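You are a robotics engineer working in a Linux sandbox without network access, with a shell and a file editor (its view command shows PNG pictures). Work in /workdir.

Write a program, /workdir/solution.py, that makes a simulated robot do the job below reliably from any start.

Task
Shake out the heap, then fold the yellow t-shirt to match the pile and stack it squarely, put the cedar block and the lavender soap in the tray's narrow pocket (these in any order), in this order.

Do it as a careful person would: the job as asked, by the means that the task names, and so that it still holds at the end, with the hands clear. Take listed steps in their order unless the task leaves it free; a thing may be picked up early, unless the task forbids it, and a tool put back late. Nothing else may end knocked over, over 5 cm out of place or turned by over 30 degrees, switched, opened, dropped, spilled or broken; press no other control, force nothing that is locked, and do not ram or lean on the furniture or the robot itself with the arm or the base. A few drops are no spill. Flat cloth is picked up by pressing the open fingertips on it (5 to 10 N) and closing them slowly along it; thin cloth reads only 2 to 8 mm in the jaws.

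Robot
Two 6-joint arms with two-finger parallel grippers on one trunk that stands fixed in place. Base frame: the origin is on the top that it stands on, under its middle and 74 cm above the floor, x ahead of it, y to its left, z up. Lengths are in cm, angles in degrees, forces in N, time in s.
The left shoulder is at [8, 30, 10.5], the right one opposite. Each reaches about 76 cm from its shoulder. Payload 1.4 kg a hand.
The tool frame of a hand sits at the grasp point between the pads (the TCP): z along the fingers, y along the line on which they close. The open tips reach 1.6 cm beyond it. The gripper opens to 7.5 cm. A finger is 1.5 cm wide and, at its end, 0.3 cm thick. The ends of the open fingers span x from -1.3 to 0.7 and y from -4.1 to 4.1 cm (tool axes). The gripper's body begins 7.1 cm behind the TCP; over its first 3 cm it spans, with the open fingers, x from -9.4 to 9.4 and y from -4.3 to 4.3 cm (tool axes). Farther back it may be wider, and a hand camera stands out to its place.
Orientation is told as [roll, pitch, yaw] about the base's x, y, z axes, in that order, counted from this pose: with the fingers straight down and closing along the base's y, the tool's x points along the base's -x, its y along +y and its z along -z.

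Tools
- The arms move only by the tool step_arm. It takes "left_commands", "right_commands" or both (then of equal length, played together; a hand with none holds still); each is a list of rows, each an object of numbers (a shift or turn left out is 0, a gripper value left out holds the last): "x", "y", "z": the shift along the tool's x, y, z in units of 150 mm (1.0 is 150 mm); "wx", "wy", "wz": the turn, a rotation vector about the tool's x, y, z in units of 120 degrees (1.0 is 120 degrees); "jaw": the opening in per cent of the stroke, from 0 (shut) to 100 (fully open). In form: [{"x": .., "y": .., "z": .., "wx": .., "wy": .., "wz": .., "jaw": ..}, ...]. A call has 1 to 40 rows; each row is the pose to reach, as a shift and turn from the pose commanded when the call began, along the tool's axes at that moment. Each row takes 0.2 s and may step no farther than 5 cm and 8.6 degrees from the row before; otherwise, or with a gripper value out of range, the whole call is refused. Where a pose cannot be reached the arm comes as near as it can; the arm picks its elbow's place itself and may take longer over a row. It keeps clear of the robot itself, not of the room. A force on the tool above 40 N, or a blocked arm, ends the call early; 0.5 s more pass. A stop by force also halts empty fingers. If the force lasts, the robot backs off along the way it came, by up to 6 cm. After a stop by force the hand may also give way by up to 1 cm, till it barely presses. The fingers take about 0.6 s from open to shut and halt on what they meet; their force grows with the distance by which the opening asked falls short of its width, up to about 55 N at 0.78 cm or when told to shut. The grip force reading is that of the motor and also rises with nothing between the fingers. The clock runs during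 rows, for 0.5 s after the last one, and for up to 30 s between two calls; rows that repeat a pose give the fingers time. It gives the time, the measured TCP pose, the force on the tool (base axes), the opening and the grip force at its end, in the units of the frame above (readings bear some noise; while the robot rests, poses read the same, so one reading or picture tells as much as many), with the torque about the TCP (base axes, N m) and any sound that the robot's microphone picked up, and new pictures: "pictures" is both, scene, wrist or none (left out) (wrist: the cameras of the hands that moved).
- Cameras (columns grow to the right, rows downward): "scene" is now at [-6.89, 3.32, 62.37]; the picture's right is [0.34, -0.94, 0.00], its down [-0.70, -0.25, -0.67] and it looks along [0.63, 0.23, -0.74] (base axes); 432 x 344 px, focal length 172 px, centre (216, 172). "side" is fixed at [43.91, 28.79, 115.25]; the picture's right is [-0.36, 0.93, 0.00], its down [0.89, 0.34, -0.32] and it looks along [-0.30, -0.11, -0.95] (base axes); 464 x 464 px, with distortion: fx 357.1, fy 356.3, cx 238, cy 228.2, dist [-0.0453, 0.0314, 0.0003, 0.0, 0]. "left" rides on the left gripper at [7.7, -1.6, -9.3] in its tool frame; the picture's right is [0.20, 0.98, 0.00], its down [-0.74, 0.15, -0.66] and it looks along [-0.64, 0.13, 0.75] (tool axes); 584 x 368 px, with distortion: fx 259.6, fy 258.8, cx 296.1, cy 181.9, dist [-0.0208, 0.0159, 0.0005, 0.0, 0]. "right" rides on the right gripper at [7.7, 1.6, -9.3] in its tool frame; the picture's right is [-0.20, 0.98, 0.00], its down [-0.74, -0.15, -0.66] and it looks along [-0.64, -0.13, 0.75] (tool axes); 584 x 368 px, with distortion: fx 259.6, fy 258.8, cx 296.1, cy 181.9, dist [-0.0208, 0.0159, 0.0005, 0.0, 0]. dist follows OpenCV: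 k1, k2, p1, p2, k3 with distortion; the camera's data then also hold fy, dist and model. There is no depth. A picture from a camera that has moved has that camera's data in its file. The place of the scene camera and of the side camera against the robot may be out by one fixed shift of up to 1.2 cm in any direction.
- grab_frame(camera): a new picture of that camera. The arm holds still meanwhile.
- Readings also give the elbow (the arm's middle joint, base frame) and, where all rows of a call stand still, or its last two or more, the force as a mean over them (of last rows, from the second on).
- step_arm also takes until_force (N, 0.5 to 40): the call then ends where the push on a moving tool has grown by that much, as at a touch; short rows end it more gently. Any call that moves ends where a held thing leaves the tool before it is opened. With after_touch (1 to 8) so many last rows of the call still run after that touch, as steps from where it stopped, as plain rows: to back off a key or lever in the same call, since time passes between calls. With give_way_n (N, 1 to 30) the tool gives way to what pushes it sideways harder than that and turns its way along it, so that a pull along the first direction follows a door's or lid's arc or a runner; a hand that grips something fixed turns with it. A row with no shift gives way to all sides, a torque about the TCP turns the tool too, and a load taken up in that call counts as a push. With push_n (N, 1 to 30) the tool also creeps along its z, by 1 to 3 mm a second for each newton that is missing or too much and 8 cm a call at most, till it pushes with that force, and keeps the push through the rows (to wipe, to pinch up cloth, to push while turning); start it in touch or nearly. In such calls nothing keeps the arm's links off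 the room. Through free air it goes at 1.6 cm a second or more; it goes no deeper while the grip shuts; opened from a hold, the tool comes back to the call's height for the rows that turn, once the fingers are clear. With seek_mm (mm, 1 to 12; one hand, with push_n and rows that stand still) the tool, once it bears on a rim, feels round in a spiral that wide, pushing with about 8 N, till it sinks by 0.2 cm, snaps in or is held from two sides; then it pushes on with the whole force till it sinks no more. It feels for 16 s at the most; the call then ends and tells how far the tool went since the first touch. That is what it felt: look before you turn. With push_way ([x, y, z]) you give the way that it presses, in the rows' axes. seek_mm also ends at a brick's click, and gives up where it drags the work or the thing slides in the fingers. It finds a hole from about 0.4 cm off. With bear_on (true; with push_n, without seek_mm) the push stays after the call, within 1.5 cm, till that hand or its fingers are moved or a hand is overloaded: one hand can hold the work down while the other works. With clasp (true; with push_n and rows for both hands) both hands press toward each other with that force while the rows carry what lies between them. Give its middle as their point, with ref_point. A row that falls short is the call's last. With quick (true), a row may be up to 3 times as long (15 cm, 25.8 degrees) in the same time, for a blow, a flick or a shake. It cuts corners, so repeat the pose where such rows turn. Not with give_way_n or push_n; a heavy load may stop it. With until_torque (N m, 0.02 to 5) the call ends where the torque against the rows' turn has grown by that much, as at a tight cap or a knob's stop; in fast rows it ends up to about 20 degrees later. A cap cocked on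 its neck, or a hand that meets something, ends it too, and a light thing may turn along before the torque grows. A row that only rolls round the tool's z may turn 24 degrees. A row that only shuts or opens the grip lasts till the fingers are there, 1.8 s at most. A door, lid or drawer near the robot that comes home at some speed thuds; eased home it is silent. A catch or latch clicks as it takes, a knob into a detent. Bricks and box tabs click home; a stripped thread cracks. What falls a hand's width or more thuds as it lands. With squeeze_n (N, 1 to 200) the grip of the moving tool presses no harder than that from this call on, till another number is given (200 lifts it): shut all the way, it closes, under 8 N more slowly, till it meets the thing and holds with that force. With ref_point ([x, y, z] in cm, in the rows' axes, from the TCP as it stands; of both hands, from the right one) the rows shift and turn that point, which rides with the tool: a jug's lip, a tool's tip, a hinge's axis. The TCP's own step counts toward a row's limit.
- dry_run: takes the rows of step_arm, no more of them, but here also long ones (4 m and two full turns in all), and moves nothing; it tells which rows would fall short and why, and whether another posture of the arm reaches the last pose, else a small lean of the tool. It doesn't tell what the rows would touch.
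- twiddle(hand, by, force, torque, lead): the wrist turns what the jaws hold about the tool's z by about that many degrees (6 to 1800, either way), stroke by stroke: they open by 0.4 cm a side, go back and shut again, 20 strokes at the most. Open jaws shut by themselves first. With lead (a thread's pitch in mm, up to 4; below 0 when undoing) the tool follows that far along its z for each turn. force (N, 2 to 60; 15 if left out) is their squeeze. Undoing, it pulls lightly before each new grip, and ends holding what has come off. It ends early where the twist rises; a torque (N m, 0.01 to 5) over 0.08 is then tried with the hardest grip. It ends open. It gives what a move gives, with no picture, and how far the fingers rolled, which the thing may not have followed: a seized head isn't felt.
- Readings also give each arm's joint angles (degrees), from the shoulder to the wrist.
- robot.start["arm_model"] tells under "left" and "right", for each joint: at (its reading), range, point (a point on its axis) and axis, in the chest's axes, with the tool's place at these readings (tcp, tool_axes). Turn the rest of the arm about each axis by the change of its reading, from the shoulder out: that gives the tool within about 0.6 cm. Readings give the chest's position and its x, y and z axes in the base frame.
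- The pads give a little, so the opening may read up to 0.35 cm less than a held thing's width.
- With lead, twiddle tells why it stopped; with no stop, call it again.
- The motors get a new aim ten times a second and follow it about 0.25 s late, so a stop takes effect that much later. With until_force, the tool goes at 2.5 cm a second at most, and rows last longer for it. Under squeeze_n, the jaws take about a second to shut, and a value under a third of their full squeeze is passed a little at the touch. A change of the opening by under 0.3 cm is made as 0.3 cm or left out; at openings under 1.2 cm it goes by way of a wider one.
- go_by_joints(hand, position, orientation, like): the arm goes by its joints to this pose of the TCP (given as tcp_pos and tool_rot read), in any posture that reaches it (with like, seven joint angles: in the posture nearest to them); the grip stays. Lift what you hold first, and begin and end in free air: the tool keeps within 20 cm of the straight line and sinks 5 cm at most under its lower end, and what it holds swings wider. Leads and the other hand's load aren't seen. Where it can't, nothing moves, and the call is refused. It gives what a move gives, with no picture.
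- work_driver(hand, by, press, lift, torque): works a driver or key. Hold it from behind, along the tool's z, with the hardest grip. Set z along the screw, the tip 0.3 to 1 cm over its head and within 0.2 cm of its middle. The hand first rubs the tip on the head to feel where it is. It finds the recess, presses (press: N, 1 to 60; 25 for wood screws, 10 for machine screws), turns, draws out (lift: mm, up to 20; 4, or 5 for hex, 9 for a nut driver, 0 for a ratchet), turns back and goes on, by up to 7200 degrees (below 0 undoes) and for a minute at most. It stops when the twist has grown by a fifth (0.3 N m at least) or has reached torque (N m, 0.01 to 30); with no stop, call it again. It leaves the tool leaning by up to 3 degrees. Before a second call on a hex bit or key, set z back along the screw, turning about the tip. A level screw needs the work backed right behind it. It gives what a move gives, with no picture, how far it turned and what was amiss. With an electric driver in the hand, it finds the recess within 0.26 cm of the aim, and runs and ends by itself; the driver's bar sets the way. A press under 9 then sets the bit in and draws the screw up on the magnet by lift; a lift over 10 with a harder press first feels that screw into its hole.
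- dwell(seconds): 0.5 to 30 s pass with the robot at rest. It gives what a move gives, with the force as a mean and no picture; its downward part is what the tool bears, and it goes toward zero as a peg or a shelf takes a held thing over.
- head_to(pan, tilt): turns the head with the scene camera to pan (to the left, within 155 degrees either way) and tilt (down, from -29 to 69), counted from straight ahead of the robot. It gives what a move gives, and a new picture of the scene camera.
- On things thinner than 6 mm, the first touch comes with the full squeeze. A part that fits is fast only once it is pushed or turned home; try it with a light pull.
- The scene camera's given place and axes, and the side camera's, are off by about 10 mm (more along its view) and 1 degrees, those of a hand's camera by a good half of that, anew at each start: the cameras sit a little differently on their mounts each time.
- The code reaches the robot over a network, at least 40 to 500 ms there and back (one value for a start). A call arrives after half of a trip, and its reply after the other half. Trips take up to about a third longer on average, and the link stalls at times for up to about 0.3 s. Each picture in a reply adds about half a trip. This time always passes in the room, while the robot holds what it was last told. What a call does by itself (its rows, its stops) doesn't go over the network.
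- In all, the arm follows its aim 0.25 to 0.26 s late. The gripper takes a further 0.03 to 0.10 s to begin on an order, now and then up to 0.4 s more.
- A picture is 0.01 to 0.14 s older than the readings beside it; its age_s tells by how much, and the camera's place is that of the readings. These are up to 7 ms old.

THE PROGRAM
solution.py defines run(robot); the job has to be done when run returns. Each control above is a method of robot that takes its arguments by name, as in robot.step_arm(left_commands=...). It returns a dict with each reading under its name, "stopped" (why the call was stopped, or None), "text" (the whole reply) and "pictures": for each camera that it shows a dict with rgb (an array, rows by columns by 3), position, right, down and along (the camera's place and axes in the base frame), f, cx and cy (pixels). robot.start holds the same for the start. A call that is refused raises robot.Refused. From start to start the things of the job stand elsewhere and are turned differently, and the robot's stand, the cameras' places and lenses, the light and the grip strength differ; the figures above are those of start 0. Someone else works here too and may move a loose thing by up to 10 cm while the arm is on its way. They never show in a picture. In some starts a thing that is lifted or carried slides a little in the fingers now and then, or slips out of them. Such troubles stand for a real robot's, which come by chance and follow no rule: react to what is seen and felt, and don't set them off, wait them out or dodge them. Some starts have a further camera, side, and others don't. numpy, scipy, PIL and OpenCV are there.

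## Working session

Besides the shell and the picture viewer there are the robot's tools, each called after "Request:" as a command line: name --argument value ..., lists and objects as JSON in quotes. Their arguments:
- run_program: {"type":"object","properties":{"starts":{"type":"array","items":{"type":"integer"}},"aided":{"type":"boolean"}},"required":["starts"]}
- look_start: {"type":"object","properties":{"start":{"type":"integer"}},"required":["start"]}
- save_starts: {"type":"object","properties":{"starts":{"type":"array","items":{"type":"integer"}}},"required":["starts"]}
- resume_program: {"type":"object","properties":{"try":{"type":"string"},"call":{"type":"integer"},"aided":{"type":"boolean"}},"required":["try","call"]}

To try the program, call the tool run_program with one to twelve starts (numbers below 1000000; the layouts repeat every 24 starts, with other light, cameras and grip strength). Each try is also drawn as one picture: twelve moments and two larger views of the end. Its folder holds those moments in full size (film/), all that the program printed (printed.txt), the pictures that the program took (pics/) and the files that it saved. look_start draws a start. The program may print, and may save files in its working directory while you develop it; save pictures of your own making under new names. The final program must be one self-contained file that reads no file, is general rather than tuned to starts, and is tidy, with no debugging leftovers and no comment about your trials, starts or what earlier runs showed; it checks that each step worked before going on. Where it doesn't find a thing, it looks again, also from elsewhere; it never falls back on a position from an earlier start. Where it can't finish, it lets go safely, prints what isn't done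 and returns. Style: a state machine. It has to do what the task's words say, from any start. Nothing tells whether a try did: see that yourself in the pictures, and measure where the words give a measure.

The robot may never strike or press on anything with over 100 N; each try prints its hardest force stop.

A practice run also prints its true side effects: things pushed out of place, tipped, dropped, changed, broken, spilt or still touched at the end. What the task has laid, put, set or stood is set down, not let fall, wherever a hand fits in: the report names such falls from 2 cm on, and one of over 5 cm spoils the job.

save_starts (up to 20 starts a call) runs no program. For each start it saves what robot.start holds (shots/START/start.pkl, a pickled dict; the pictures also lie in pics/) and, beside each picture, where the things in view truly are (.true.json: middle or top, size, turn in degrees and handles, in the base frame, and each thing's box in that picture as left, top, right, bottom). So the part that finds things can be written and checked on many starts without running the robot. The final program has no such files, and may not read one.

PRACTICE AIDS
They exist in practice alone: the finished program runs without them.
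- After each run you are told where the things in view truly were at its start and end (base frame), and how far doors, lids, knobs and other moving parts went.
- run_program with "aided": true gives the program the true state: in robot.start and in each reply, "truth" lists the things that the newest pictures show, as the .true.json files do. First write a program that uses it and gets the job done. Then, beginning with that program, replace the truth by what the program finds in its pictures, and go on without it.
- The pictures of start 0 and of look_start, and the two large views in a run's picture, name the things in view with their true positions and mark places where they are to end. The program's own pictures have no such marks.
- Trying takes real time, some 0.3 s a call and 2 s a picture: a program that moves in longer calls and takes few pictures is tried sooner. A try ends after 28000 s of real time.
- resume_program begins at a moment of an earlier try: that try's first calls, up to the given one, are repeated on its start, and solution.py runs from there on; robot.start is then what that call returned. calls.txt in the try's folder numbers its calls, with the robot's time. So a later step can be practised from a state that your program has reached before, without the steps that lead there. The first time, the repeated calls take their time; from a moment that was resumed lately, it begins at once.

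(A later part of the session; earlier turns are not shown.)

```bash
cd /workdir && cat src/d_move.py
```

```text
# ---------------------------------------------------------------- arms
# A pose is (x, y, z, yaw, pitch, roll). With pitch the fingers point ahead along the yaw's heading and
# both tips stay level; with roll they point to the left of it, along the line on which they close.

DOWN = np.diag([-1.0, 1, -1])
SHOULDER = {hand: vec(6, 30 * SIDE[hand], 10.5) for hand in HANDS}
UPPER_ARM, FOREARM, WRIST, HAND, CRANK = 26.4, 25.22, 7.4, 16.63, 4.4
JOINT_RANGE = vec(-148, -88, 10, -74, 2, -118), vec(173, 118, 161, 101.7, 178, 118)
TIPS = 1.6                                              # how far the fingertips reach beyond the TCP


def pose(place, z, yaw=0.0, pitch=0.0, roll=0.0):
    return vec(place[0], place[1], z, yaw, pitch, roll)


def posture(hand, place, axes):
    """The six joint angles, in radians, that bring the tool to a place with these axes."""
    x, z = axes[..., 0], axes[..., 2]
    wrist = place - CRANK * x - HAND * z - SHOULDER[hand]
    swing = np.arctan2(wrist[..., 1], wrist[..., 0])
    cos, sin = np.cos(swing), np.sin(swing)
    dip = wrapped(np.arctan2(z[..., 0] * cos + z[..., 1] * sin, z[..., 2]) - np.pi / 2, 2 * np.pi) + np.pi / 2
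    out, up = np.hypot(wrist[..., 0], wrist[..., 1]) - 2 - WRIST * np.sin(dip), wrist[..., 2] - WRIST * np.cos(dip)
    elbow = np.arccos(np.clip((out ** 2 + up ** 2 - UPPER_ARM ** 2 - FOREARM ** 2) / (2 * UPPER_ARM * FOREARM), -1, 1))
    lift = np.arctan2(out, up) - np.arctan2(FOREARM * np.sin(elbow), UPPER_ARM + FOREARM * np.cos(elbow))
    aside = np.pi / 2 + np.arcsin(np.clip(z[..., 1] * cos - z[..., 0] * sin, -1, 1))
    unrolled = np.stack([cos * np.cos(dip), sin * np.cos(dip), -np.sin(dip)], -1)
    roll = np.arctan2((x * np.cross(z, unrolled)).sum(-1), (x * unrolled).sum(-1))
    return np.stack([swing, lift, elbow, dip - lift - elbow, aside, roll], -1)


def joint_margin(hand, place, axes):
    """By how many degrees the arm's joints stay inside their range; negative where it cannot reach."""
    joints = np.degrees(posture(hand, place, axes)) * (-SIDE[hand], 1, 1, 1, 1, 1)
    return np.minimum(joints - JOINT_RANGE[0], JOINT_RANGE[1] - joints).min(-1)


def plain_axes(poses):
    return Rotation.from_euler("ZYX", np.asarray(poses)[..., 3:] * (1, -1, 1), degrees=True).as_matrix() @ DOWN


def tool_axes(hand, poses):
    """The tool's axes for each pose, leaning away from the shoulder as far as reaching it takes."""
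    away = poses[:, :2] - SHOULDER[hand][:2]
    pivot = np.c_[away[:, 1], -away[:, 0], np.zeros(len(poses))] / np.linalg.norm(away, axis=1)[:, None]
    upright, leans = plain_axes(poses), np.radians(np.arange(0, 110, 3.0))
    trials = Rotation.from_rotvec((pivot[:, None] * leans[:, None]).reshape(-1, 3)).as_matrix()
    spare = joint_margin(hand, poses[:, None, :3], trials.reshape(len(poses), -1, 3, 3) @ upright[:, None]) - 3
    first = np.where((spare >= 0).any(1), (spare >= 0).argmax(1), spare.argmax(1))
    rows, before = np.arange(len(poses)), np.maximum(first - 1, 0)
    back = np.clip(spare[rows, first] / (spare[rows, first] - spare[rows, before] + 1e-9), 0, 1)
    lean = leans[first] - back * (leans[first] - leans[before])
    return Rotation.from_rotvec(pivot * lean[:, None]).as_matrix() @ upright


def by_tips(hand, wanted):
    """The pose that brings the fingertips, rather than the TCP, over the wanted place."""
    return wanted - np.r_[TIPS * tool_axes(hand, wanted[None])[0, :2, 2], 0, 0, 0, 0]


def row_between(start, end):
    shift = start[1].T @ (end[0] - start[0]) / 15
    turn = np.degrees(Rotation.from_matrix(start[1].T @ end[1]).as_rotvec()) / 120
    return dict(zip(("x", "y", "z", "wx", "wy", "wz"), map(float, np.r_[shift, turn])))


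class Arms:
    """Keeps track of what each hand was last told, since all rows count from that."""

    def __init__(self, robot):
        self.robot, self.reading = robot, robot.start
        self.aim = {hand: self.measured(hand) for hand in HANDS}
        self.pose = {hand: self.measured_pose(hand) for hand in HANDS}
        self.unsure = set(HANDS)

    def measured(self, hand):
        axes = Rotation.from_euler("xyz", self.reading[hand + "_tool_rot"], degrees=True).as_matrix() @ DOWN
        return np.array(self.reading[hand + "_tcp_pos"], float), axes

    def measured_pose(self, hand):
        roll, pitch, yaw = self.reading[hand + "_tool_rot"]
        return np.r_[self.reading[hand + "_tcp_pos"], yaw, -pitch, roll]

    def opening(self, hand):
        return self.reading[hand + "_opening"]

    def call(self, name, **arguments):
        self.reading = {**self.reading, "stopped": None, **getattr(self.robot, name)(**arguments)}
        return self.reading

    def step(self, rows, **options):
        """Plays one call of (place, axes, jaw) rows for each hand; tells whether it ran to its end."""
        commands = {hand + "_commands": [dict(row_between(self.aim[hand], row), **row[2]) for row in rows[hand]]
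                    for hand in rows}
        reply = self.call("step_arm", **commands, **options)
        whole = not reply["stopped"] and "out of reach" not in reply["text"]
        for hand in rows:
            self.aim[hand] = rows[hand][-1][:2] if whole else self.measured(hand)
            if not whole:
                self.pose[hand] = self.measured_pose(hand)
                self.unsure.add(hand)
        return whole

    def settle(self, hand):
        """In free air: sets the hand's aim outright, after a call has left it in doubt."""
        axes = tool_axes(hand, self.pose[hand][None])[0]
        angles = Rotation.from_matrix(axes @ DOWN).as_euler("xyz", degrees=True)
        reply = self.call("go_by_joints", hand=hand, position=self.pose[hand][:3].tolist(), orientation=angles.tolist())
        if reply["stopped"]:
            self.aim[hand], self.pose[hand] = self.measured(hand), self.measured_pose(hand)
            raise Trouble("the %s arm was stopped" % hand)
        self.aim[hand] = self.pose[hand][:3].copy(), axes
        self.unsure.discard(hand)

    def can_reach(self, ways):
        """Whether the hands can pass through these poses without meeting the robot."""
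        commands = {hand + "_commands": [row_between(self.aim[hand], row) for row in
                                         zip(np.array(way)[:, :3], tool_axes(hand, np.array(way)))]
                    for hand, way in ways.items()}
        return "fall short" not in self.robot.dry_run(**commands)["text"]


class Motion:
    """A way for one or both hands, built leg by leg and then played."""

    def __init__(self, arms, hands):
        self.arms, self.grip, self.quick = arms, {hand: {} for hand in hands}, False
        self.pose = {hand: arms.pose[hand] for hand in hands}
        self.last = {hand: arms.aim[hand] for hand in hands}
        self.rows = {hand: [] for hand in hands}

    def jaw(self, cm, hands=HANDS):
        self.grip.update({hand: {"jaw": float(np.clip(cm / 0.075, 0, 100))} for hand in self.grip if hand in hands})
        return self

    def to(self, poses, speed=24):
        """On to these poses, at so many cm a second at the most."""
        step, turn = speed / 5, np.radians(8.3 if speed < 25 else min(speed / 2.5, 24))
        self.quick |= speed >= 25
        places, turns, effort = {}, {}, 1e-6
        for hand in self.rows:
            way = np.linspace(self.pose[hand], poses.get(hand, self.pose[hand]), 25)
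            places[hand] = np.vstack([self.last[hand][0], way[1:, :3]])
            turns[hand] = Rotation.from_matrix(np.concatenate([[self.last[hand][1]], tool_axes(hand, way[1:])]))
            effort = np.maximum(effort, np.linalg.norm(np.diff(places[hand], axis=0), axis=1) / step)
            effort = np.maximum(effort, (turns[hand][:-1].inv() * turns[hand][1:]).magnitude() / turn)
            self.pose[hand] = way[-1]
        run = np.r_[0, np.cumsum(effort)]
        marks = np.linspace(0, run[-1], int(np.ceil(run[-1])) + 1)[1:]
        for hand in self.rows:
            stops = np.stack([np.interp(marks, run, places[hand][:, i]) for i in range(3)], -1)
            self.rows[hand] += [(*row, self.grip[hand]) for row in zip(stops, Slerp(run, turns[hand])(marks).as_matrix())]
            self.last[hand] = self.rows[hand][-1][:2]
        return self

    def travel(self, poses):
        """On through free air, giving the arms' own shoulders a wide berth."""
        bends = {}
        for hand, end in poses.items():
            start = self.pose[hand]
            share = (SHOULDER[hand][1] - start[1]) / (end[1] - start[1] + 1e-9)
            bend = start + share * (end - start)
            if 0 < share < 1 and bend[0] < 25:
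                bends[hand] = np.r_[25, bend[1], max(bend[2], 11), bend[3:]]
        if bends:
            self.to({hand: bends.get(hand, (self.pose[hand] + end) / 2) for hand, end in poses.items()}, 50)
        return self.to(poses, 50)

    def by(self, x=0.0, y=0.0, z=0.0, speed=24):
        return self.to({hand: self.pose[hand] + (x, y, z, 0, 0, 0) for hand in self.rows}, speed)

    def wait(self, rows):
        """Rows that all but stand still, so that each takes its usual time whatever the fingers do."""
        for hand, (place, axes) in self.last.items():
            self.rows[hand] += [(place + (0, 0, 0.06 * (i % 2)), axes, self.grip[hand]) for i in range(rows - 1, -1, -1)]
        return self

    def shut(self, rows):
        """Fingers that rub on cloth close slowly, and stay where they are when the call ends."""
        for hand, (place, axes) in self.jaw(0).last.items():
            self.rows[hand].append((place, axes, self.grip[hand]))
        return self.wait(rows)

    def play(self, pictures=None, slack=0.0, **options):
        """Tells whether the hands got to the end, or were held up within the slack of it."""
        count = len(next(iter(self.rows.values())))
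        if self.quick:
            options["quick"] = True
        self.arms.pose.update(self.pose)
        for first in range(0, count, 40):
            if pictures and first + 40 >= count:
                options["pictures"] = pictures
            if not self.arms.step({hand: rows[first:first + 40] for hand, rows in self.rows.items()}, **options):
                return all(np.linalg.norm((self.arms.pose[hand] - self.pose[hand])[:3]) < slack for hand in self.rows)
        return True
```

```bash
cd /workdir && cat src/e_job.py
```

```text
# ---------------------------------------------------------------- the job

WATCH, TRAY_WATCH = (0, 56), (52, 46)                   # head pan and tilt for the work area and the tray's place
ASIDE = {hand: pose((24, 42 * SIDE[hand]), 15) for hand in HANDS}
PRESS = 0.7                                             # a TCP aim this low presses the tips on the table
GRASP = 1.9                                             # TCP height for the block and the soap
TRAY, RIM, FLOOR = vec(35.0, 25.5), 2.6, 0.4            # the tray's length and width, its rim's and floor's height
POCKET = -14.2                                          # the narrow pocket, along the tray from its middle
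PILE, PILE_TOP = vec(22.9, 18.9), 4.7
STRIP = vec(17, 18.0)                                   # the near hem corner's place for the last fold
TRAY_NEAR = vec(30, 17)                                 # the tray's place while the shirt is stacked
HANDOVER = vec(28, 4)                                   # where both hands reach the table at ease
V = {}

# Two hands only a folded shirt's width apart must splay to keep their wrists and cameras clear of each other.
# Share of the way, height, then yaw, pitch and roll of the left and of the right hand.
HALF_FOLD = ((0.0, PRESS, (8, -20, 0), (15, 28, 0)),
             (0.0, 3, (8, -20, -10), (12, 28, 20)),
             (0.12, 9, (0, -10, -25), (5, 28, 15)),
             (0.48, 15, (0, -12, -30), (0, 26, 8)),
             (0.85, 10, (-12, 0, -30), (-3, 23, 8)),
             (1.0, 3.9, (-20, 8, -30), (-8, 11, 4)))
SPLAY = {"take": ((10, -25, -8), (22, 24, 0)), "lift": ((-5, -20, -30), (10, 30, 0)),
         "turn": ((-15, 0, -35), (-5, 33, 5)), "near": ((-20, 15, -45), (-5, 30, 5)),
         "lower": ((-20, -10, -20), (-10, 28, 5)), "lay": ((-8, -25, 8), (-5, 25, 0))}


def closing_yaw(direction, near):
    """The yaw closest to `near` at which the fingers close along this direction."""
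    return near + wrapped(bearing(direction) + 90 - near, 180)


def leaning(upright, towards, angle):
    """The pose with the fingers pointing that far towards a direction."""
    return upright + angle * vec(0, 0, 0, 0, heading(upright[3]) @ towards, heading(upright[3] + 90) @ towards)


def shifted(poses, x=0.0, y=0.0, z=0.0):
    return {hand: one + (x, y, z, 0, 0, 0) for hand, one in poses.items()}


def abreast(middle, z, direction, span, splay):
    """Both hands' poses on a line of this direction, the left one ahead on it."""
    return {hand: by_tips(hand, pose(middle + SIDE[hand] * span / 2 * heading(direction), z, direction + yaw, pitch, roll))
            for hand, (yaw, pitch, roll) in zip(HANDS, splay)}


def arc(starts, ends, rise=0.8):
    """The way on which held points turn over a fold line to these poses."""
    way = []
    for angle in np.linspace(0, np.pi, 7)[1:]:
        way.append({hand: starts[hand] + (ends[hand] - starts[hand]) * (1 - np.cos(angle)) / 2 for hand in ends})
        for hand, end in ends.items():
            radius = np.linalg.norm((end - starts[hand])[:2]) / 2
            way[-1][hand][2] = 2.2 + (end[2] - 2.2) * angle / np.pi + rise * radius * np.sin(angle)
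    return way


class Job:
    def __init__(self, robot):
        self.robot, self.arms = robot, Arms(robot)
        self.size = PILE
        self.body = 31.3
        self.head, self.home, self.stowed = None, None, []

    # ---- looking

    def look(self, head=WATCH):
        """The newest picture from the head, turned this way."""
        if head != self.head:
            self.arms.call("head_to", pan=head[0], tilt=head[1])
        elif "scene" not in self.arms.reading["pictures"]:
            self.arms.call("grab_frame", camera="scene")
        self.head = head
        return self.arms.reading["pictures"]["scene"]

    def view(self, z=0.5):
        return Plan(Picture(self.look(), self.mount), (-4, max(self.front + 1.5, 50)), (self.right, 42), z, self.tint)

    def tray_view(self):
        """The tray's place at the far left, with the left arm swung out of the way."""
        self.move("left").travel({"left": pose((27, -10), 16, -30)}).wait(1).play()
        return Plan(Picture(self.look(TRAY_WATCH), self.mount), (-12, self.front + 4), (26, 84), RIM, self.tint)

    def shirt(self, z=0.5):
        plan = self.view(z)
        parts = plan.blobs(plan.opened((plan.likeness("shirt") > 0.5) & (plan.x < self.front + 1.5), 0.3), 40)
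        if not parts:
            raise Trouble("the shirt is not in view")
        return plan, ndimage.binary_fill_holes(parts[0])

    def find_pile(self, plan, give=0.0):
        like = plan.likeness("pile", 30)
        parts = plan.blobs(plan.closed(plan.opened(like > 0.5, 0.8), 3), 150)
        if not parts:
            raise Trouble("the pile is not in view")
        rough = plan.box(like, plan.points(parts[0]).mean(0), 0, PILE, (RIM, PILE_TOP), 5, 24)
        return plan.box(like, rough.middle, rough.yaw, PILE, (RIM, PILE_TOP), 2.5, 5, give)

    def find_tray(self, plan, middle, yaw):
        like = np.clip(np.hypot(plan.red, plan.blue) / 0.2, 0, 1)
        rough = plan.box(like, middle, yaw, TRAY, (0, RIM), 6, 15)
        return plan.box(like, rough.middle, rough.yaw, TRAY, (0, RIM), 1.5, 3)

    def find(self, name):
        """The middle of the block or the soap on the table, and the yaw of its length."""
        plan = self.view(1.0)
        table = (plan.x < self.front - 0.3) & (plan.y > self.right + 0.3) & (np.hypot(plan.x, plan.y) > 6)
        found = small_things(plan, name, table)
        if not found or found[0][0] > 2.6:
            raise Trouble("the %s is not in view" % name)
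        return found[0][1:]

    # ---- moving

    def move(self, *hands):
        return Motion(self.arms, hands or HANDS)

    def aside(self, motion):
        """Ends the motion with its hands out of the head camera's way."""
        hands = list(motion.rows)
        if not motion.travel({hand: ASIDE[hand] for hand in hands}).wait(1).play("scene"):
            self.retreat(hands)
        for hand in self.arms.unsure & set(hands):
            self.arms.settle(hand)

    def retreat(self, hands):
        """From anywhere to the side: one hand after the other, the farther one first."""
        for hand in sorted(hands, key=lambda hand: -self.arms.pose[hand][0]):
            x, y, z = self.arms.pose[hand][:3]
            self.move(hand).by(x=2, z=max(11 - z, 2)).play()
            if SIDE[hand] * y < 15:
                self.move(hand).by(x=max(22 - x, 0), y=SIDE[hand] * 15 - y).play()
            if not self.move(hand).travel({hand: ASIDE[hand]}).play():
                self.arms.pose[hand] = ASIDE[hand]
            self.arms.settle(hand)

    def first_reachable(self, hand, poses):
        for end in poses:
            low = np.array([end, end + (0, 0, 2.5, 0, 0, 0)])
            way = [np.r_[max(end[0], 26), end[1], 12, end[3:]], np.r_[end[:2], 11, end[3:]], end]
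            if joint_margin(hand, low[:, :3], plain_axes(low)).min() > 3 and self.arms.can_reach({hand: way}):
                return end
        raise Trouble("the %s hand finds no way to its place" % hand)

    def grip_pose(self, hand, place, direction, near):
        pitches = (0, 10, 20, 30) if place[0] > 20 else (0, -15, -30, 10, 20)
        return self.first_reachable(hand, [pose(place, PRESS, closing_yaw(direction, near) + turn, pitch)
                                           for turn in (0, 20, -20, 40, -40, 60, -60, 180, -180) for pitch in pitches])

    def pinch(self, grips, gap=4.0, height=8.0, first=None):
        motion = self.move(*grips).jaw(gap)
        if first:
            motion.travel(first)
        motion.travel(shifted(grips, z=height)).wait(1).to(shifted(grips, z=2.8)).to(shifted(grips, z=1.3))
        if not motion.to(grips).wait(2).shut(4).play():
            raise Trouble("the hands did not get to the shirt")
        if min(self.arms.opening(hand) for hand in grips) < 0.08:
            raise Trouble("the fingers caught no cloth")

    def let_go(self, *hands, gap=3.0):
        self.aside(self.move(*hands).jaw(gap).wait(4).by(z=3, speed=12).by(z=7))

    def carry(self, motion, pictures=None):
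        if not motion.play(pictures, slack=3):
            raise Trouble("a hand fell short of its way")
        if min(self.arms.opening(hand) for hand in motion.rows) < 0.05:
            raise Trouble("the shirt slipped from the fingers")

    def shake(self, motion):
        for _ in range(2):
            motion.by(z=-11, speed=60).wait(1).by(z=11, speed=60).wait(1)
        return motion

    def follow(self, way, speed=16):
        motion = self.move(*way[0])
        for poses in way:
            motion.to(poses, speed)
        self.carry(motion.wait(1), V.get("snap"))

    def take(self, hand, name, by_ends=False, pitches=(0, -15, 15, 30)):
        """Picks up a small thing; gives the angle from the hand's yaw to the thing's length."""
        place, along = self.find(name)
        yaws = [wrapped(along + turn) for turn in ((90, -90) if by_ends else (0, 180, 90, -90))]
        yaws = sorted(yaws, key=lambda yaw: abs(yaw) + 50 * (yaws.index(yaw) > 1))
        grip = self.first_reachable(hand, [pose(place, GRASP, yaw + off, pitch) for off in (0, 20, -20, 30, -30)
                                           for pitch in pitches for yaw in yaws])
        angle = wrapped(along - grip[3], 180)
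        self.move(hand).jaw(7.5).travel({hand: grip + (0, 0, 9, 0, 0, 0)}).wait(1).play("wrist")
        picture, window = Picture(self.arms.reading["pictures"][hand]), [(middle - 9, middle + 9) for middle in place]
        plan = Plan(picture, *window, 1.0, Plan(picture, *window, 1.0).greenest())
        seen = small_things(plan, name, plan.seen)
        print("take", name, place.round(1), along, [(round(a, 1), b.round(1), c) for a, b, c in seen[:2]])
        if not seen or np.linalg.norm(seen[0][1] - place) > 2.5 or abs(wrapped(seen[0][2] - along, 180)) > 25:
            raise Trouble("the %s is no longer where it was" % name)
        self.move(hand).to({hand: grip + (0, 0, 3, 0, 0, 0)}).to({hand: grip}, 10).wait(1).jaw(0).wait(6).play(squeeze_n=V.get("squeeze", 35))
        if abs(self.arms.opening(hand) - THINGS[name][int(abs(angle) < 45)]) > 0.6:
            raise Trouble("the fingers missed the %s" % name)
        return angle

    def bring(self, hand, way, speed=20):
        """Carries the held thing through these poses."""
        held, motion = self.arms.opening(hand), self.move(hand)
        for one in way:
            motion.to({hand: one}, speed)
        if not motion.wait(2).play() or self.arms.opening(hand) < held - 1:
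            raise Trouble("a thing slipped from the %s hand" % hand)

    def put(self, hand, place, yaws):
        """Carries the held thing low over the table and sets it down."""
        start, low = self.arms.pose[hand], vec(0, 0, 2.8, 0, 0, 0)
        end = self.first_reachable(hand, [pose(place, GRASP, yaw, start[4]) for yaw in yaws])
        self.bring(hand, [start + low, end + low, end + low / 3, end])
        self.let_go(hand, gap=min(self.arms.opening(hand) + 2, 7.5))

    def slide_tray(self, tray, places, yaw):
        """Takes the tray by the rim of its right side and slides its middle through these places."""
        handle = lambda middle, turn, out=0.0: pose(middle + 1.5 * heading(turn) - (TRAY[1] / 2 - 0.25 + out) * heading(turn + 90), 2.4, turn)
        wide = handle(tray.middle, tray.yaw, 0.7)
        self.move("left").jaw(4.2).travel({"left": wide + (0, 0, 11, 0, 0, 0)}).wait(1).to({"left": wide}, 15).wait(2).play()
        if self.arms.measured("left")[0][2] > 3.6:
            raise Trouble("the fingers did not get round the tray's rim")
        self.move("left").jaw(0).to({"left": handle(tray.middle, tray.yaw)}).wait(5).play(squeeze_n=200)
        if not 0.2 < self.arms.opening("left") < 1.0:
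            raise Trouble("the fingers missed the tray's rim")
        motion = self.move("left")
        for place in places:
            motion.to({"left": handle(place, yaw)}, 12)
        goal = motion.pose["left"]
        motion.wait(2).play()
        lag = goal[:2] - self.arms.measured("left")[0][:2]
        if np.linalg.norm(lag) < 3:
            self.move("left").by(*lag, speed=6).wait(2).to({"left": goal}).play()
        self.move("left").jaw(3).wait(4).by(z=11).play()

    # ---- states

    def survey(self):
        self.move().by(z=4).to(ASIDE, 50).play()
        for hand in HANDS:
            self.arms.settle(hand)
        self.mount, self.tint, self.front, self.right = calibrate(self.look())
        return V.get("state", "clear_area")

    def clear_area(self):
        y = max(self.right + 4.5, -35)
        for name, x in (("block", min(self.front - 4, 36)), ("soap", 26)):
            if self.find(name)[0][1] > -30:
                self.take("right", name)
                self.put("right", (x, y), (0, 45, 90, -45))
        self.move("right").wait(1).play("scene", squeeze_n=200)
        return "shake_out"

    def shake_out(self):
        plan, mask = self.shirt()
        tips = opposite_tips(resampled(plan.outline(mask)), plan.eye)
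        across = unit(tips[0][0] - tips[1][0])
        grips = {}
        for hand, (tip, outward, _) in zip(HANDS, tips):
            outward = unit(outward + SIDE[hand] * across)
            grips[hand] = self.grip_pose(hand, tip - 1.4 * outward, outward, 20 * -SIDE[hand])
        self.pinch(grips, height=11)
        both = lambda x, z, span: {hand: pose((x, 5 + SIDE[hand] * span / 2), z, -SIDE[hand] * 30) for hand in HANDS}
        hem = min(self.front - 5, 37)
        self.carry(self.shake(self.move().by(z=10).to(both(self.front + 2, 36, 44), 35)))
        self.carry(self.move().to(both(self.front, 27, 44)).to(both(hem - V.get("trail", 15), 26, 43))
                   .to({"left": pose((21, 23), 5, 0), "right": pose((max(hem - 22, 16), -17), 6, 10)}))
        self.move().jaw(4, ["left"]).wait(4).by(z=3).to({"left": pose((22, 24), 15), "right": pose((19, -23), 8, 10)}).play()
        self.aside(self.move("left"))
        return "spread"

    def spread(self):
        plan, mask = self.shirt()
        ring = resampled(plan.outline(mask))
        corner, outward, _ = max(corners(ring), key=lambda c: c[0] @ heading(-30))
        turn, near, left_yaw = {"diag": (0, 45, 45), "y": (-45, 0, 55), "x": (45, -70, -10)}[V.get("hem", "diag")]
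        grip = self.grip_pose("left", corner - 1.7 * outward, heading(bearing(outward) + turn), near)
        print("corner", corner, bearing(outward), grip)
        self.pinch({"left": grip}, first={"left": pose((34, 20), 14, grip[3] / 2)})
        right_yaw, lead, span = V.get("y2", 70), V.get("lead", 9), V.get("span", 30.5)
        both = lambda x, z, ahead, above: {"left": pose((x, span - 11.5), z, left_yaw), "right": pose((x - ahead, -11.5), z + above, right_yaw)}
        out = self.front + 4
        self.carry(self.shake(self.move().by(z=10).to(both(out, 28, 0, lead), 35)))
        self.carry(self.move().to(both(out, 8, 0, lead)).to(both(out - 8, 6, lead - 1, 2))
                   .to(both(23, 4, lead, 0)).to(both(18, 2.6, lead, 0)).wait(1), "scene")
        return "fold_near"

    def fold_near(self):
        flap, starts, ends = (self.body - self.size[1]) / 2, dict(self.arms.pose), {}
        for hand, beyond in zip(HANDS, (-1.2, V.get("lead", 9) - 1.2)):
            end = pose(starts[hand][:2] + (2 * (flap + beyond) - V.get("bend", 0.5), 0), 2.7, starts[hand][3])
            ends[hand] = leaning(end, vec(-1, 0), V.get("tilt", 20))
        self.follow(arc(starts, ends))
        self.let_go()
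        return "draw_in"

    def drag(self, way, x):
        """Takes the near (-1) or far (1) folded edge by its ends and draws it square to this x."""
        plan, mask = self.shirt()
        points = plan.points(mask)
        normal, edge = side_line(points, vec(way, 0), sorted(way * (points[:, 1].mean() + vec(-14, 14))))
        along, inset = way * left_of(normal), V.get("band", 2.0)
        band = points[np.abs(points @ normal - edge + inset) < 0.6] @ along
        grips, ends = {}, {}
        for hand, end in zip(HANDS, (band.max() - 1.3, band.min() + 1.3)):
            grips[hand] = pose((edge - inset) * normal + end * along, PRESS, closing_yaw(along, 0))
            ends[hand] = pose((x - way * inset, STRIP[1] + end - band.max()), 2.6)
        print("drag", grips, ends)
        self.pinch(grips)
        self.carry(self.move().by(z=2.2).to(ends, 15).wait(1))
        self.let_go()

    def draw_in(self):
        self.drag(-1, np.clip(self.front - 36, 11.5, STRIP[0]))
        return "fold_far"

    def draw_out(self):
        self.drag(1, STRIP[0] + self.size[1])
        return "fold_half"

    def fold_far(self):
        plan, mask = self.shirt()
        points, ring = plan.points(mask), resampled(plan.outline(mask))
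        normal, edge = side_line(points, vec(-1, 0), (-16, 14))
        out, along = -normal, -left_of(normal)
        line = self.size[1] - edge
        hem = ring[(ring @ (out + along)).argmax()]
        cuff = ring[(ring @ (out - 0.4 * along)).argmax()]
        grips, ends = {}, {}
        for hand, tip in zip(HANDS, (hem, cuff)):
            if V.get("far", "x") == "x":
                place = tip - V.get("deep", 0.7) * out - SIDE[hand] * 1.3 * along
                yaw = closing_yaw(out, -90 * SIDE[hand])
            else:
                place = tip - 1.2 * out - SIDE[hand] * 1.0 * along
                yaw = closing_yaw(along, 0)
            place = place - max(0, place[0] - self.front + 2.2) * out
            grips[hand] = pose(place, PRESS, yaw)
            end = pose(place - (2 * (place @ out - line) - V.get("bend", 0.5)) * out, 3.0, yaw)
            ends[hand] = leaning(end, out, V.get("tilt", 20))
        self.pinch(grips)
        self.follow(arc(grips, ends))
        self.let_go()
        return "draw_out"

    def fold_half(self):
        plan, mask = self.shirt(1.0)
        points = plan.points(mask)
        near, far = side_line(points, vec(-1, 0), (-14, 16))[0], side_line(points, vec(1, 0), (-16, 14))[0]
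        out = unit(far - near)
        along = left_of(out)
        collar, hem = np.quantile(points @ along, (0.002, 0.998))
        sides = lambda low, high: np.quantile(points[(points @ along > low) & (points @ along < high)] @ out, (0.995, 0.005))
        drift = sides(collar + 5, collar + 12).mean() - sides(hem - 5, hem).mean()
        line, ear = collar + V.get("length", 21.5) - 0.7, 2.6
        starts, ends = {}, {}
        for hand, side in zip(HANDS, sides(hem - 5, hem)):
            across = side - SIDE[hand] * 1.5
            reach = (points[np.abs(points @ out - across) < 0.6] @ along).max()
            starts[hand] = across * out + (reach - 0.9) * along
            ends[hand] = (across + drift) * out + (2 * line - reach + ear + V.get("bulge", 1.0)) * along
        way = [{hand: by_tips(hand, pose(starts[hand] + share * (ends[hand] - starts[hand]), z, bearing(out) + yaw, pitch, roll))
                for hand, (yaw, pitch, roll) in zip(HANDS, angles)} for share, z, *angles in HALF_FOLD]
        print("half", collar, hem, drift, starts, ends)
        self.pinch({"right": way[0]["right"]}, gap=3.6, height=6)
        self.carry(self.move("right").to(way[1]))
        self.pinch({"left": way[0]["left"]}, gap=3.6, height=6, first={"left": way[0]["left"] + (3, 12, 11, 0, 0, 0)})
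        self.follow(way[1:], 20)
        self.move().jaw(2.5).wait(3).by(y=-2.3, speed=10).by(x=0.5, z=4, speed=12).play()
        self.aside(self.move().to({"left": pose((38, 2), 15, -10, 0, -10), "right": pose((21, -23), 13, 0, 10)}))
        return "fetch_tray"

    def fetch_tray(self):
        plan = self.tray_view()
        pile = self.find_pile(plan, 3)
        self.home = self.find_tray(plan, pile.middle - 3.4 * heading(pile.yaw), pile.yaw)
        print("far", pile, self.home)
        lane = max(self.home.middle[0], 31)
        self.slide_tray(self.home, [vec(lane, self.home.middle[1]), vec(lane, TRAY_NEAR[1] + 4), TRAY_NEAR], 0)
        self.aside(self.move("left"))
        return "stack"

    def stack(self):
        plan = self.view(RIM)
        pile = self.find_pile(plan)
        self.tray = self.find_tray(plan, pile.middle - 3.4 * heading(pile.yaw), pile.yaw)
        print("mid", pile, self.find_pile(plan, 3), self.tray)
        plan, mask = self.shirt(1.8)
        points = plan.points(mask)
        middle = points.mean(0)
        normal, edge = side_line(points, vec(0, 1), (-middle[0] - 7, -middle[0] + 7))
        out = -left_of(normal)
        sides = np.quantile(points[points @ normal > edge - 6] @ out, (0.005, 0.995))
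        length = edge - np.quantile(points @ normal, 0.002)
        span, fold, turn = np.ptp(sides) - 3.2, sides.mean() * out + (edge - V.get("inset", 1.0)) * normal, bearing(out)
        print("packet", length, np.ptp(sides), fold, turn)
        grips = abreast(fold, PRESS, turn, span, SPLAY["take"])
        self.pinch(grips, gap=V.get("gap", 4.6), height=7, first={"right": grips["right"] + (5, -10, 10, 0, 0, 0), "left": grips["left"] + (5, 10, 13, 0, 0, 0)})
        span += V.get("taut", 0.8)
        hang = length - 1.5
        over = lambda s, h, splay: abreast(pile.middle + s * heading(pile.yaw), PILE_TOP + TIPS + h, pile.yaw + 90, span, SPLAY[splay])
        high = PILE_TOP + TIPS + hang + 1
        self.follow([abreast(fold + (0, -2), 9, turn, span, SPLAY["take"]), abreast(fold + (0, -7), 18, 10, span, SPLAY["lift"]),
                     abreast(vec(26, -9), high, 30, span, SPLAY["lift"]), abreast(vec(23, 0), high, 70, span, SPLAY["turn"]),
                     over(-13.3, hang + 0.5, "near")], 16)
        last = length / 2 - V.get("ear", 1.8)
        self.follow([over(-12, hang - 2, "near"), over(-9, hang - 3, "near"), over(0, 9.5, "lower"), over(last - 2.5, 3.8, "lay"),
                     over(last, 2, "lay")], 12)
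        motion = self.move().jaw(4).wait(3).by(x=3.5, z=0.5, speed=10).by(z=5)
        self.aside(motion.to({"left": pose((38, 30), 15, 30), "right": pose((38, -8), 15, 40)}))
        return "return_tray"

    def return_tray(self):
        tray = self.find_tray(self.view(RIM), self.tray.middle, self.tray.yaw)
        lane = max(self.home.middle[0], 31)
        self.slide_tray(tray, [vec(lane, tray.middle[1] + 4), vec(lane, self.home.middle[1]), self.home.middle], self.home.yaw)
        self.tray = self.find_tray(self.tray_view(), self.home.middle, self.home.yaw)
        print("back", tray, self.tray)
        self.aside(self.move("left"))
        return "stow"

    def stow(self):
        waiting = [name for name in THINGS if name not in self.stowed]
        if not waiting:
            return None
        name = waiting[0]
        place, along = self.find(name)
        if place[1] < HANDOVER[1] - 10:
            angle = self.take("right", name)
            self.put("right", HANDOVER, [wrapped(90 - angle - 30, 180) + 30])
            return "stow"
        lean = 15
        self.take("left", name, by_ends=True, pitches=(lean,))
        onward, start = heading(self.tray.yaw), self.arms.pose["left"]
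        floor = self.arms.measured("left")[0][2] + FLOOR
        pocket = self.tray.middle + POCKET * onward
        spot = pocket + (7 - 8 * len(self.stowed)) * left_of(onward)
        at = lambda place, lift, turn=0: pose(place, GRASP + lift, self.tray.yaw + turn, lean)
        self.bring("left", [start + (0, 0, 2.8, 0, 0, 0), at((29, min(self.tray.middle[1] - 22, 30)), 2.8, -35),
                            at((28, min(self.tray.middle[1] - 16, 36)), 8.4, -35), at((23, 44), 8.4, -25), at(spot, 8.4), at(spot, 4.5)])
        self.arms.call("grab_frame", camera="left")
        for shift in (0, 1.2, -1.2):
            self.bring("left", [at(spot + shift * onward, 4), at(spot + shift * onward, FLOOR - 0.1)], 8)
            if self.arms.measured("left")[0][2] < floor + 0.9:
                break
        self.move("left").jaw(self.arms.opening("left") + 1.5).wait(4).by(z=4, speed=10).by(z=7).play("wrist")
        self.aside(self.move("left"))
        self.stowed.append(name)
        return "stow"


def run(robot):
    job, state = Job(robot), "survey"
    while state:
        state = getattr(job, state)()
```

```bash
cd /workdir && cat dev/wrap.py dev/stub_main.py dev/gapcheck.py dev/mock2.py dev/sheet.py dev/strip.py dev/zoom.py; cat runs/024_start196/calls.txt | tail -75 | cut -c1-140
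```

```text
"""Development harness: logs calls and truth, takes side pictures."""
import glob,os,time,traceback,builtins,numpy as np
def log(*a):
    with open('log.txt','a') as f: builtins.print(*a,file=f)
def number(): return int(os.getcwd().split('start')[-1].split('_')[0])
class Logged:
    def __init__(s,r,side=True): s.r=r;s.start=r.start;s.Refused=r.Refused;s.n=0;s.t0=time.time();s.side=side;s.truth={};s.take(r.start);s.job=None
    def take(s,r):
        for t in r.get('truth') or []:
            if t['name']!='folded t-shirt' or t['centre'][2]>2.5: s.truth[t['name']]=t
    def __getattr__(s,name):
        def f(**k):
            r=getattr(s.r,name)(**k); s.n+=1; s.take(r)
            import sys; fr=sys._getframe(1); names=[]
            while fr:
                if isinstance(fr.f_locals.get('self'),s.Job) and not fr.f_code.co_name.startswith('<'): names.append(fr.f_code.co_name)
                fr=fr.f_back
            if name=='dry_run':
                pass
                if 'fall short' in r['text']: log('   dry',' / '.join(l[:110] for l in r['text'].replace('hand would fall short','').replace('the arm would meet','').split('\n') if 'row' in l))
                return r
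            line=f"[{s.n}] {name[:4]} {'/'.join(names[::-1])} t={r.get('time_s')} real={time.time()-s.t0:.0f}"+(' STOP:'+str(r['stopped']) if r.get('stopped') else '')
            for h in('left','right'):
                if k.get(h+'_commands') or k.get('hand')==h:
                    line+=f" | {h[0]} {np.round(r[h+'_tcp_pos'],1).tolist()} {np.round(r[h+'_tool_rot']).astype(int).tolist()} F{np.round(r[h+'_contact_force']).astype(int).tolist()} o{r[h+'_opening']} g{r[h+'_finger_force']:.0f}"
            if name!='grab_frame': log(line.replace(', ',','))
            for l in r.get('text','').split('\n'):
                if l and (not l.startswith(('taken','time_s','left','right','chest','head')) or ' hand ' in l): log('   >',l[:260])
            if s.side and 'scene' in r['pictures'] and s.n>4 and names[-1] not in('survey','clear_area'):
                r2=s.r.grab_frame(camera='side'); s.n+=1; s.take(r2)
                t=s.truth.get('yellow t-shirt')
                if t: log('   shirt',str([t.get('own_corners'),'neck',t.get('neck'),'open',t.get('lies_open'),'top',t.get('top_z')]).replace(' ',''))
            return r
        return f
def load(robot,**k):
    G={}
    for f in sorted(glob.glob('/workdir/src/[a-z]_*.py')): exec(compile(open(f).read(),f,'exec'),G)
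    G['print']=log
    if type(robot).__name__=='M2': robot.patch(G)
    R=Logged(robot,**k); R.Job=G['Job']; return G,R
def safe(f):
    def g(robot):
        try: f(robot)
        except Exception as e: log(traceback.format_exc()); builtins.print('EXC',repr(e)[:200])
    return g
import sys; sys.path.insert(0,'/workdir/dev')
from wrap import *
@safe
def run(robot):
    G,R=load(robot); V=G['V']; V.update(state='draw_in',snap='scene'); log(V)
    for f in ('gapcheck',): exec(compile(open('/workdir/dev/%s.py'%f).read(),f,'exec'),G)
    G['run'](R)
exec(open('/workdir/dev/bulk.py').read())
_step=Arms.step
def step(self, rows, **o):
    n=len(next(iter(rows.values())))
    B=[bulk(h,*(map(np.array,zip(*[r[:2] for r in rows[h]])) if h in rows else (np.tile(self.aim[h][0],(n,1)),np.tile(self.aim[h][1],(n,1,1))))) for h in HANDS]
    g=room(*B); own=np.minimum(*[np.minimum(room(b[:,14:],b[:,:7]),room(b,POLE)) for b in B])
    if g.min()<3 or own.min()<0.5: print('   gap %.1f row %d own %.1f row %d of %d'%(g.min(),g.argmin(),own.min(),own.argmin(),n))
    return _step(self,rows,**o)
Arms.step=step
"""Mock with drawn pictures: python3 mock2.py START  (checks logic, row limits, reach)"""
import sys; sys.path.insert(0,'/workdir/dev')
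from mock import *
import cv2, cam
def shape(state,front):
    hx=min(front-5,37)
    if state=='spread': return [(hx,19.6),(hx,-11.6),(hx-26,-11.6),(hx-26,-17),(hx-34,-15),(hx-34,24),(hx-26,26),(hx-26,19.6)]
    if state=='fold_near': return [(15,23.5),(15,-3),(9,-6),(9,-13),(15,-16),(26,-19),(36,-19),(46,-16),(54,-13),(52,-6),(46.3,-3),(46.3,23.5)]
    if state=='draw_in': return [(21,23.5),(21,-17),(26,-19),(36,-19),(46,-16),(54,-13),(52,-6),(46.3,-3),(46.3,23.5)]
    g=float(np.clip(front-36,11.5,17)); dy=float(os.environ.get('DY',0))-1.5; a=17+float(os.environ.get('DX',0))
    if state=='fold_far': return [(g,20+dy),(g,-20+dy),(g+5,-22+dy),(g+15,-22+dy),(g+25,-19+dy),(g+34,-12+dy),(g+29,-4+dy),(g+25.3,-4.5+dy),(g+25.3,20+dy)]
    strip=lambda g,h:[(g,h+dy),(g,-20+dy),(g+4,-22+dy),(g+15,-22+dy),(g+19,-20+dy),(g+19,h+dy)]
    if state=='draw_out': return strip(g,20)
    if state=='fold_half': return strip(a,20)
    if state=='stack': return strip(a,0)
class M2(Mock):
    def __init__(s,i):
        Mock.__init__(s,i); s.pic=cam.load('/workdir/runs/009_start13/pics/003_scene.png')
    def patch(s,G):
        J=G['Job']; Box=G['Box']; view=J.view; T={t['name']:t for t in s.start['truth']}
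        tray=[t for n,t in T.items() if n=='drawer tray'][0]; s.tray=np.array(tray.get('centre',tray.get('top'))[:2]); s.things={'block':np.array([30,-20.]),'soap':np.array([20,-22.])}
        def v(job,*a,**k):
            fr=sys._getframe(1);names=[]
            while fr:
                if fr.f_locals.get('self') is job: names.append(fr.f_code.co_name)
                fr=fr.f_back
            poly=shape(names[-1],job.front); job.look()
            if poly:
                P=G['Picture'](s.pic,job.mount); im=s.pic['rgb'].copy()
                col=im[tuple(P.pixels([20,-12,0])[::-1].astype(int))].astype(float)
                cv2.fillPoly(im,[P.pixels([(10,40,0),(52,40,0),(52,-40,0),(10,-40,0)]).astype(np.int32)],col.tolist())
                cv2.fillPoly(im,[(P.pixels(np.c_[poly,np.full(len(poly),.5)])*8).astype(np.int32)],np.clip(col*np.exp([.29,0,-.57])*1.2,0,255).tolist(),shift=3)
                job.arms.reading=dict(job.arms.reading,pictures={'scene':dict(s.pic,rgb=im)})
            return view(job,*a,**k)
        J.view=v
        J.find_pile=lambda job,*a,**k: Box(s.tray+(3.4,0),2.,G['PILE'],1)
        J.find_tray=lambda job,*a,**k: Box(s.tray.copy(),2.,G['TRAY'],1)
        slide=J.slide_tray
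        def sl(job,tray,places,yaw): slide(job,tray,places,yaw); s.tray=np.array(places[-1],float)
        J.slide_tray=sl
        J.find=lambda job,name:(s.things[name],20)
        put=J.put
        def pt(job,hand,place,yaws): put(job,hand,place,yaws); s.things[s.held]=np.array(place,float)
        J.put=pt
        def small(plan,name,where): s.held=name; s.width=3.3; return [(0,s.things[name],20)]
        G['small_things']=small
        take=J.take
        def tk(job,hand,name,*a,**k):
            try: return take(job,hand,name,*a,**k)
            except G['Trouble'] as e:
                if 'missed' not in str(e): raise
                return 0
        J.take=tk
        s.rec=[]; step=G['Arms'].step
        def st(arms,rows,**o):
            fr=sys._getframe(1);names=[]
            while fr:
                if type(fr.f_locals.get('self')) is J: names.append(fr.f_code.co_name)
                fr=fr.f_back
            for i in range(len(next(iter(rows.values())))): s.rec.append(('/'.join(names[::-1][:2]),[(rows[h][i] if h in rows else arms.aim[h])[:2] for h in G['HANDS']]))
            return step(arms,rows,**o)
        G['Arms'].step=st
        G['Plan'].greenest=lambda p,g=G['Plan'].greenest: g(p) if p.seen.any() else np.zeros(2)
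    def reply(s,pics=()):
        s.st['stopped']=None
        r=Mock.reply(s,[p for p in pics if p!='scene'])
        if 'scene' in pics: r['pictures']['scene']=s.pic
        return r
    def grab_frame(s,camera): return {'pictures':s.reply([camera])['pictures'],'text':''}
    def step_arm(s,**k):
        r=Mock.step_arm(s,**k); r['left_finger_force']=r['right_finger_force']=50; return r
    def dry_run(s,**k): return {'text':'ok'}
if __name__=='__main__':
    i=int(sys.argv[1]);d=f'/tmp/mock_start{i}';os.makedirs(d,exist_ok=True);os.chdir(d)
    if os.path.exists('log.txt'): os.remove('log.txt')
    m=M2(i);runpy.run_path(sys.argv[2] if len(sys.argv)>2 else '/workdir/solution.py')['run'](m);print('mock time',m.st['time_s'])
    if os.environ.get('REC'): pickle.dump(m.rec,open(os.environ['REC'],'wb'))
"""sheet.py RUN cam cols(comma list of indices or all) starts...  -> out/a.png ; ortho views with state names"""
import sys,glob,re
from cam import *
run,c,cols=sys.argv[1],sys.argv[2],sys.argv[3];L=[];S=float(__import__('os').environ.get('S',4.6))
rows=[]
for s in sys.argv[4:]:
    F=sorted(glob.glob(f'/workdir/runs/{run}_start{s}/pics/*_{c}.png'))[1:]
    idx=range(len(F)) if cols=='all' else [int(i) for i in cols.split(',')]
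    row=[]
    for i in idx:
        if -len(F)<=i<len(F):
            a=ortho(load(F[i]),xr=(2,58),yr=(-28,36),s=S,gridl=False);cv2.putText(a,f'{s} {F[i].split("/")[-1][:3]}',(3,14),0,.5,(0,255,255),1);row.append(a)
        else: row.append(np.zeros((10,10,3),np.uint8))
    rows.append(row)
n=int(__import__('os').environ.get('N',0)) or max(map(len,rows))
for r in rows: L+=r+[np.zeros((10,10,3),np.uint8)]*(-len(r)%n)
cv2.imwrite('/workdir/out/a.png',grid(L,n))
"""strip.py RUNDIR cam x0 x1 y0 y1 z scale ncol [first] : ortho views of all pictures of a camera"""
import sys,glob
from cam import *
d,c=sys.argv[1:3]; x0,x1,y0,y1,z,S=map(float,sys.argv[3:9]); n=int(sys.argv[9]); sl=eval('slice(%s)'%sys.argv[10].replace(':',',')) if len(sys.argv)>10 else slice(None)
L=[]
for f in sorted(glob.glob(f'/workdir/runs/{d}/pics/*_{c}.png'))[sl]:
    a=ortho(load(f),(x0,x1),(y0,y1),S,z,False); cv2.putText(a,f.split('/')[-1][:3],(3,14),0,.5,(0,255,255),1); L.append(a)
cv2.imwrite('/workdir/out/a.png',grid(L,n))
"""zoom.py NCOL SCALE HALF run/pic:x,y,z ... : ortho close-ups"""
import sys
from cam import *
n,S,H=int(sys.argv[1]),float(sys.argv[2]),float(sys.argv[3]); L=[]
for a in sys.argv[4:]:
    f,c=a.split(':'); r,p=f.split('/'); x,y,z=map(float,c.split(','))
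    im=ortho(load(f'/workdir/runs/{r}/pics/{p}.png'),(x-H,x+H),(y-H,y+H),S,z,False); cv2.putText(im,r[-3:]+' '+p,(3,14),0,.5,(0,255,255),1); L.append(im)
cv2.imwrite('/workdir/out/a.png',grid(L,n))
85 197.1 s step_arm
86 200.5 s step_arm
87 200.9 s grab_frame
88 203.6 s step_arm
89 205.5 s head_to
90 205.9 s grab_frame
91 209.7 s step_arm
92 211.6 s step_arm
93 217.0 s step_arm
94 218.8 s step_arm
95 221.2 s step_arm
96 222.9 s step_arm
97 223.3 s grab_frame
98 225.3 s head_to
99 225.7 s grab_frame
100 235.2 s step_arm
101 240.6 s step_arm
102 241.0 s grab_frame
103 245.4 s step_arm
104 245.8 s grab_frame
105 250.9 s step_arm
106 251.3 s grab_frame
107 254.6 s step_arm
108 256.6 s step_arm
109 261.9 s step_arm
110 263.7 s step_arm
111 266.1 s step_arm
112 268.2 s step_arm
113 270.1 s head_to
114 270.5 s grab_frame
115 273.2 s step_arm
116 273.6 s grab_frame
117 275.6 s head_to
118 275.9 s grab_frame
119 276.4 s dry_run
120 277.8 s step_arm
121 282.6 s step_arm
122 282.8 s dry_run
123 286.6 s step_arm
124 290.4 s step_arm
125 290.8 s grab_frame
126 291.2 s dry_run
127 293.0 s step_arm
128 297.7 s step_arm
129 303.4 s step_arm
130 303.7 s grab_frame
131 305.8 s step_arm
132 308.2 s step_arm
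133 310.6 s step_arm
134 313.3 s step_arm
135 314.4 s step_arm
136 314.8 s grab_frame
137 315.9 s step_arm
138 316.9 s step_arm
139 318.5 s go_by_joints
140 318.7 s grab_frame
141 319.1 s grab_frame
142 319.5 s dry_run
143 320.7 s step_arm
144 324.9 s step_arm
145 325.1 s dry_run
146 328.9 s step_arm
147 332.7 s step_arm
148 333.1 s grab_frame
149 333.5 s dry_run
150 335.3 s step_arm
151 339.3 s step_arm
152 344.6 s step_arm
153 344.9 s grab_frame
154 347.0 s step_arm
155 349.4 s step_arm
156 351.8 s step_arm
157 354.4 s step_arm
158 356.2 s step_arm
159 356.6 s grab_frame
```

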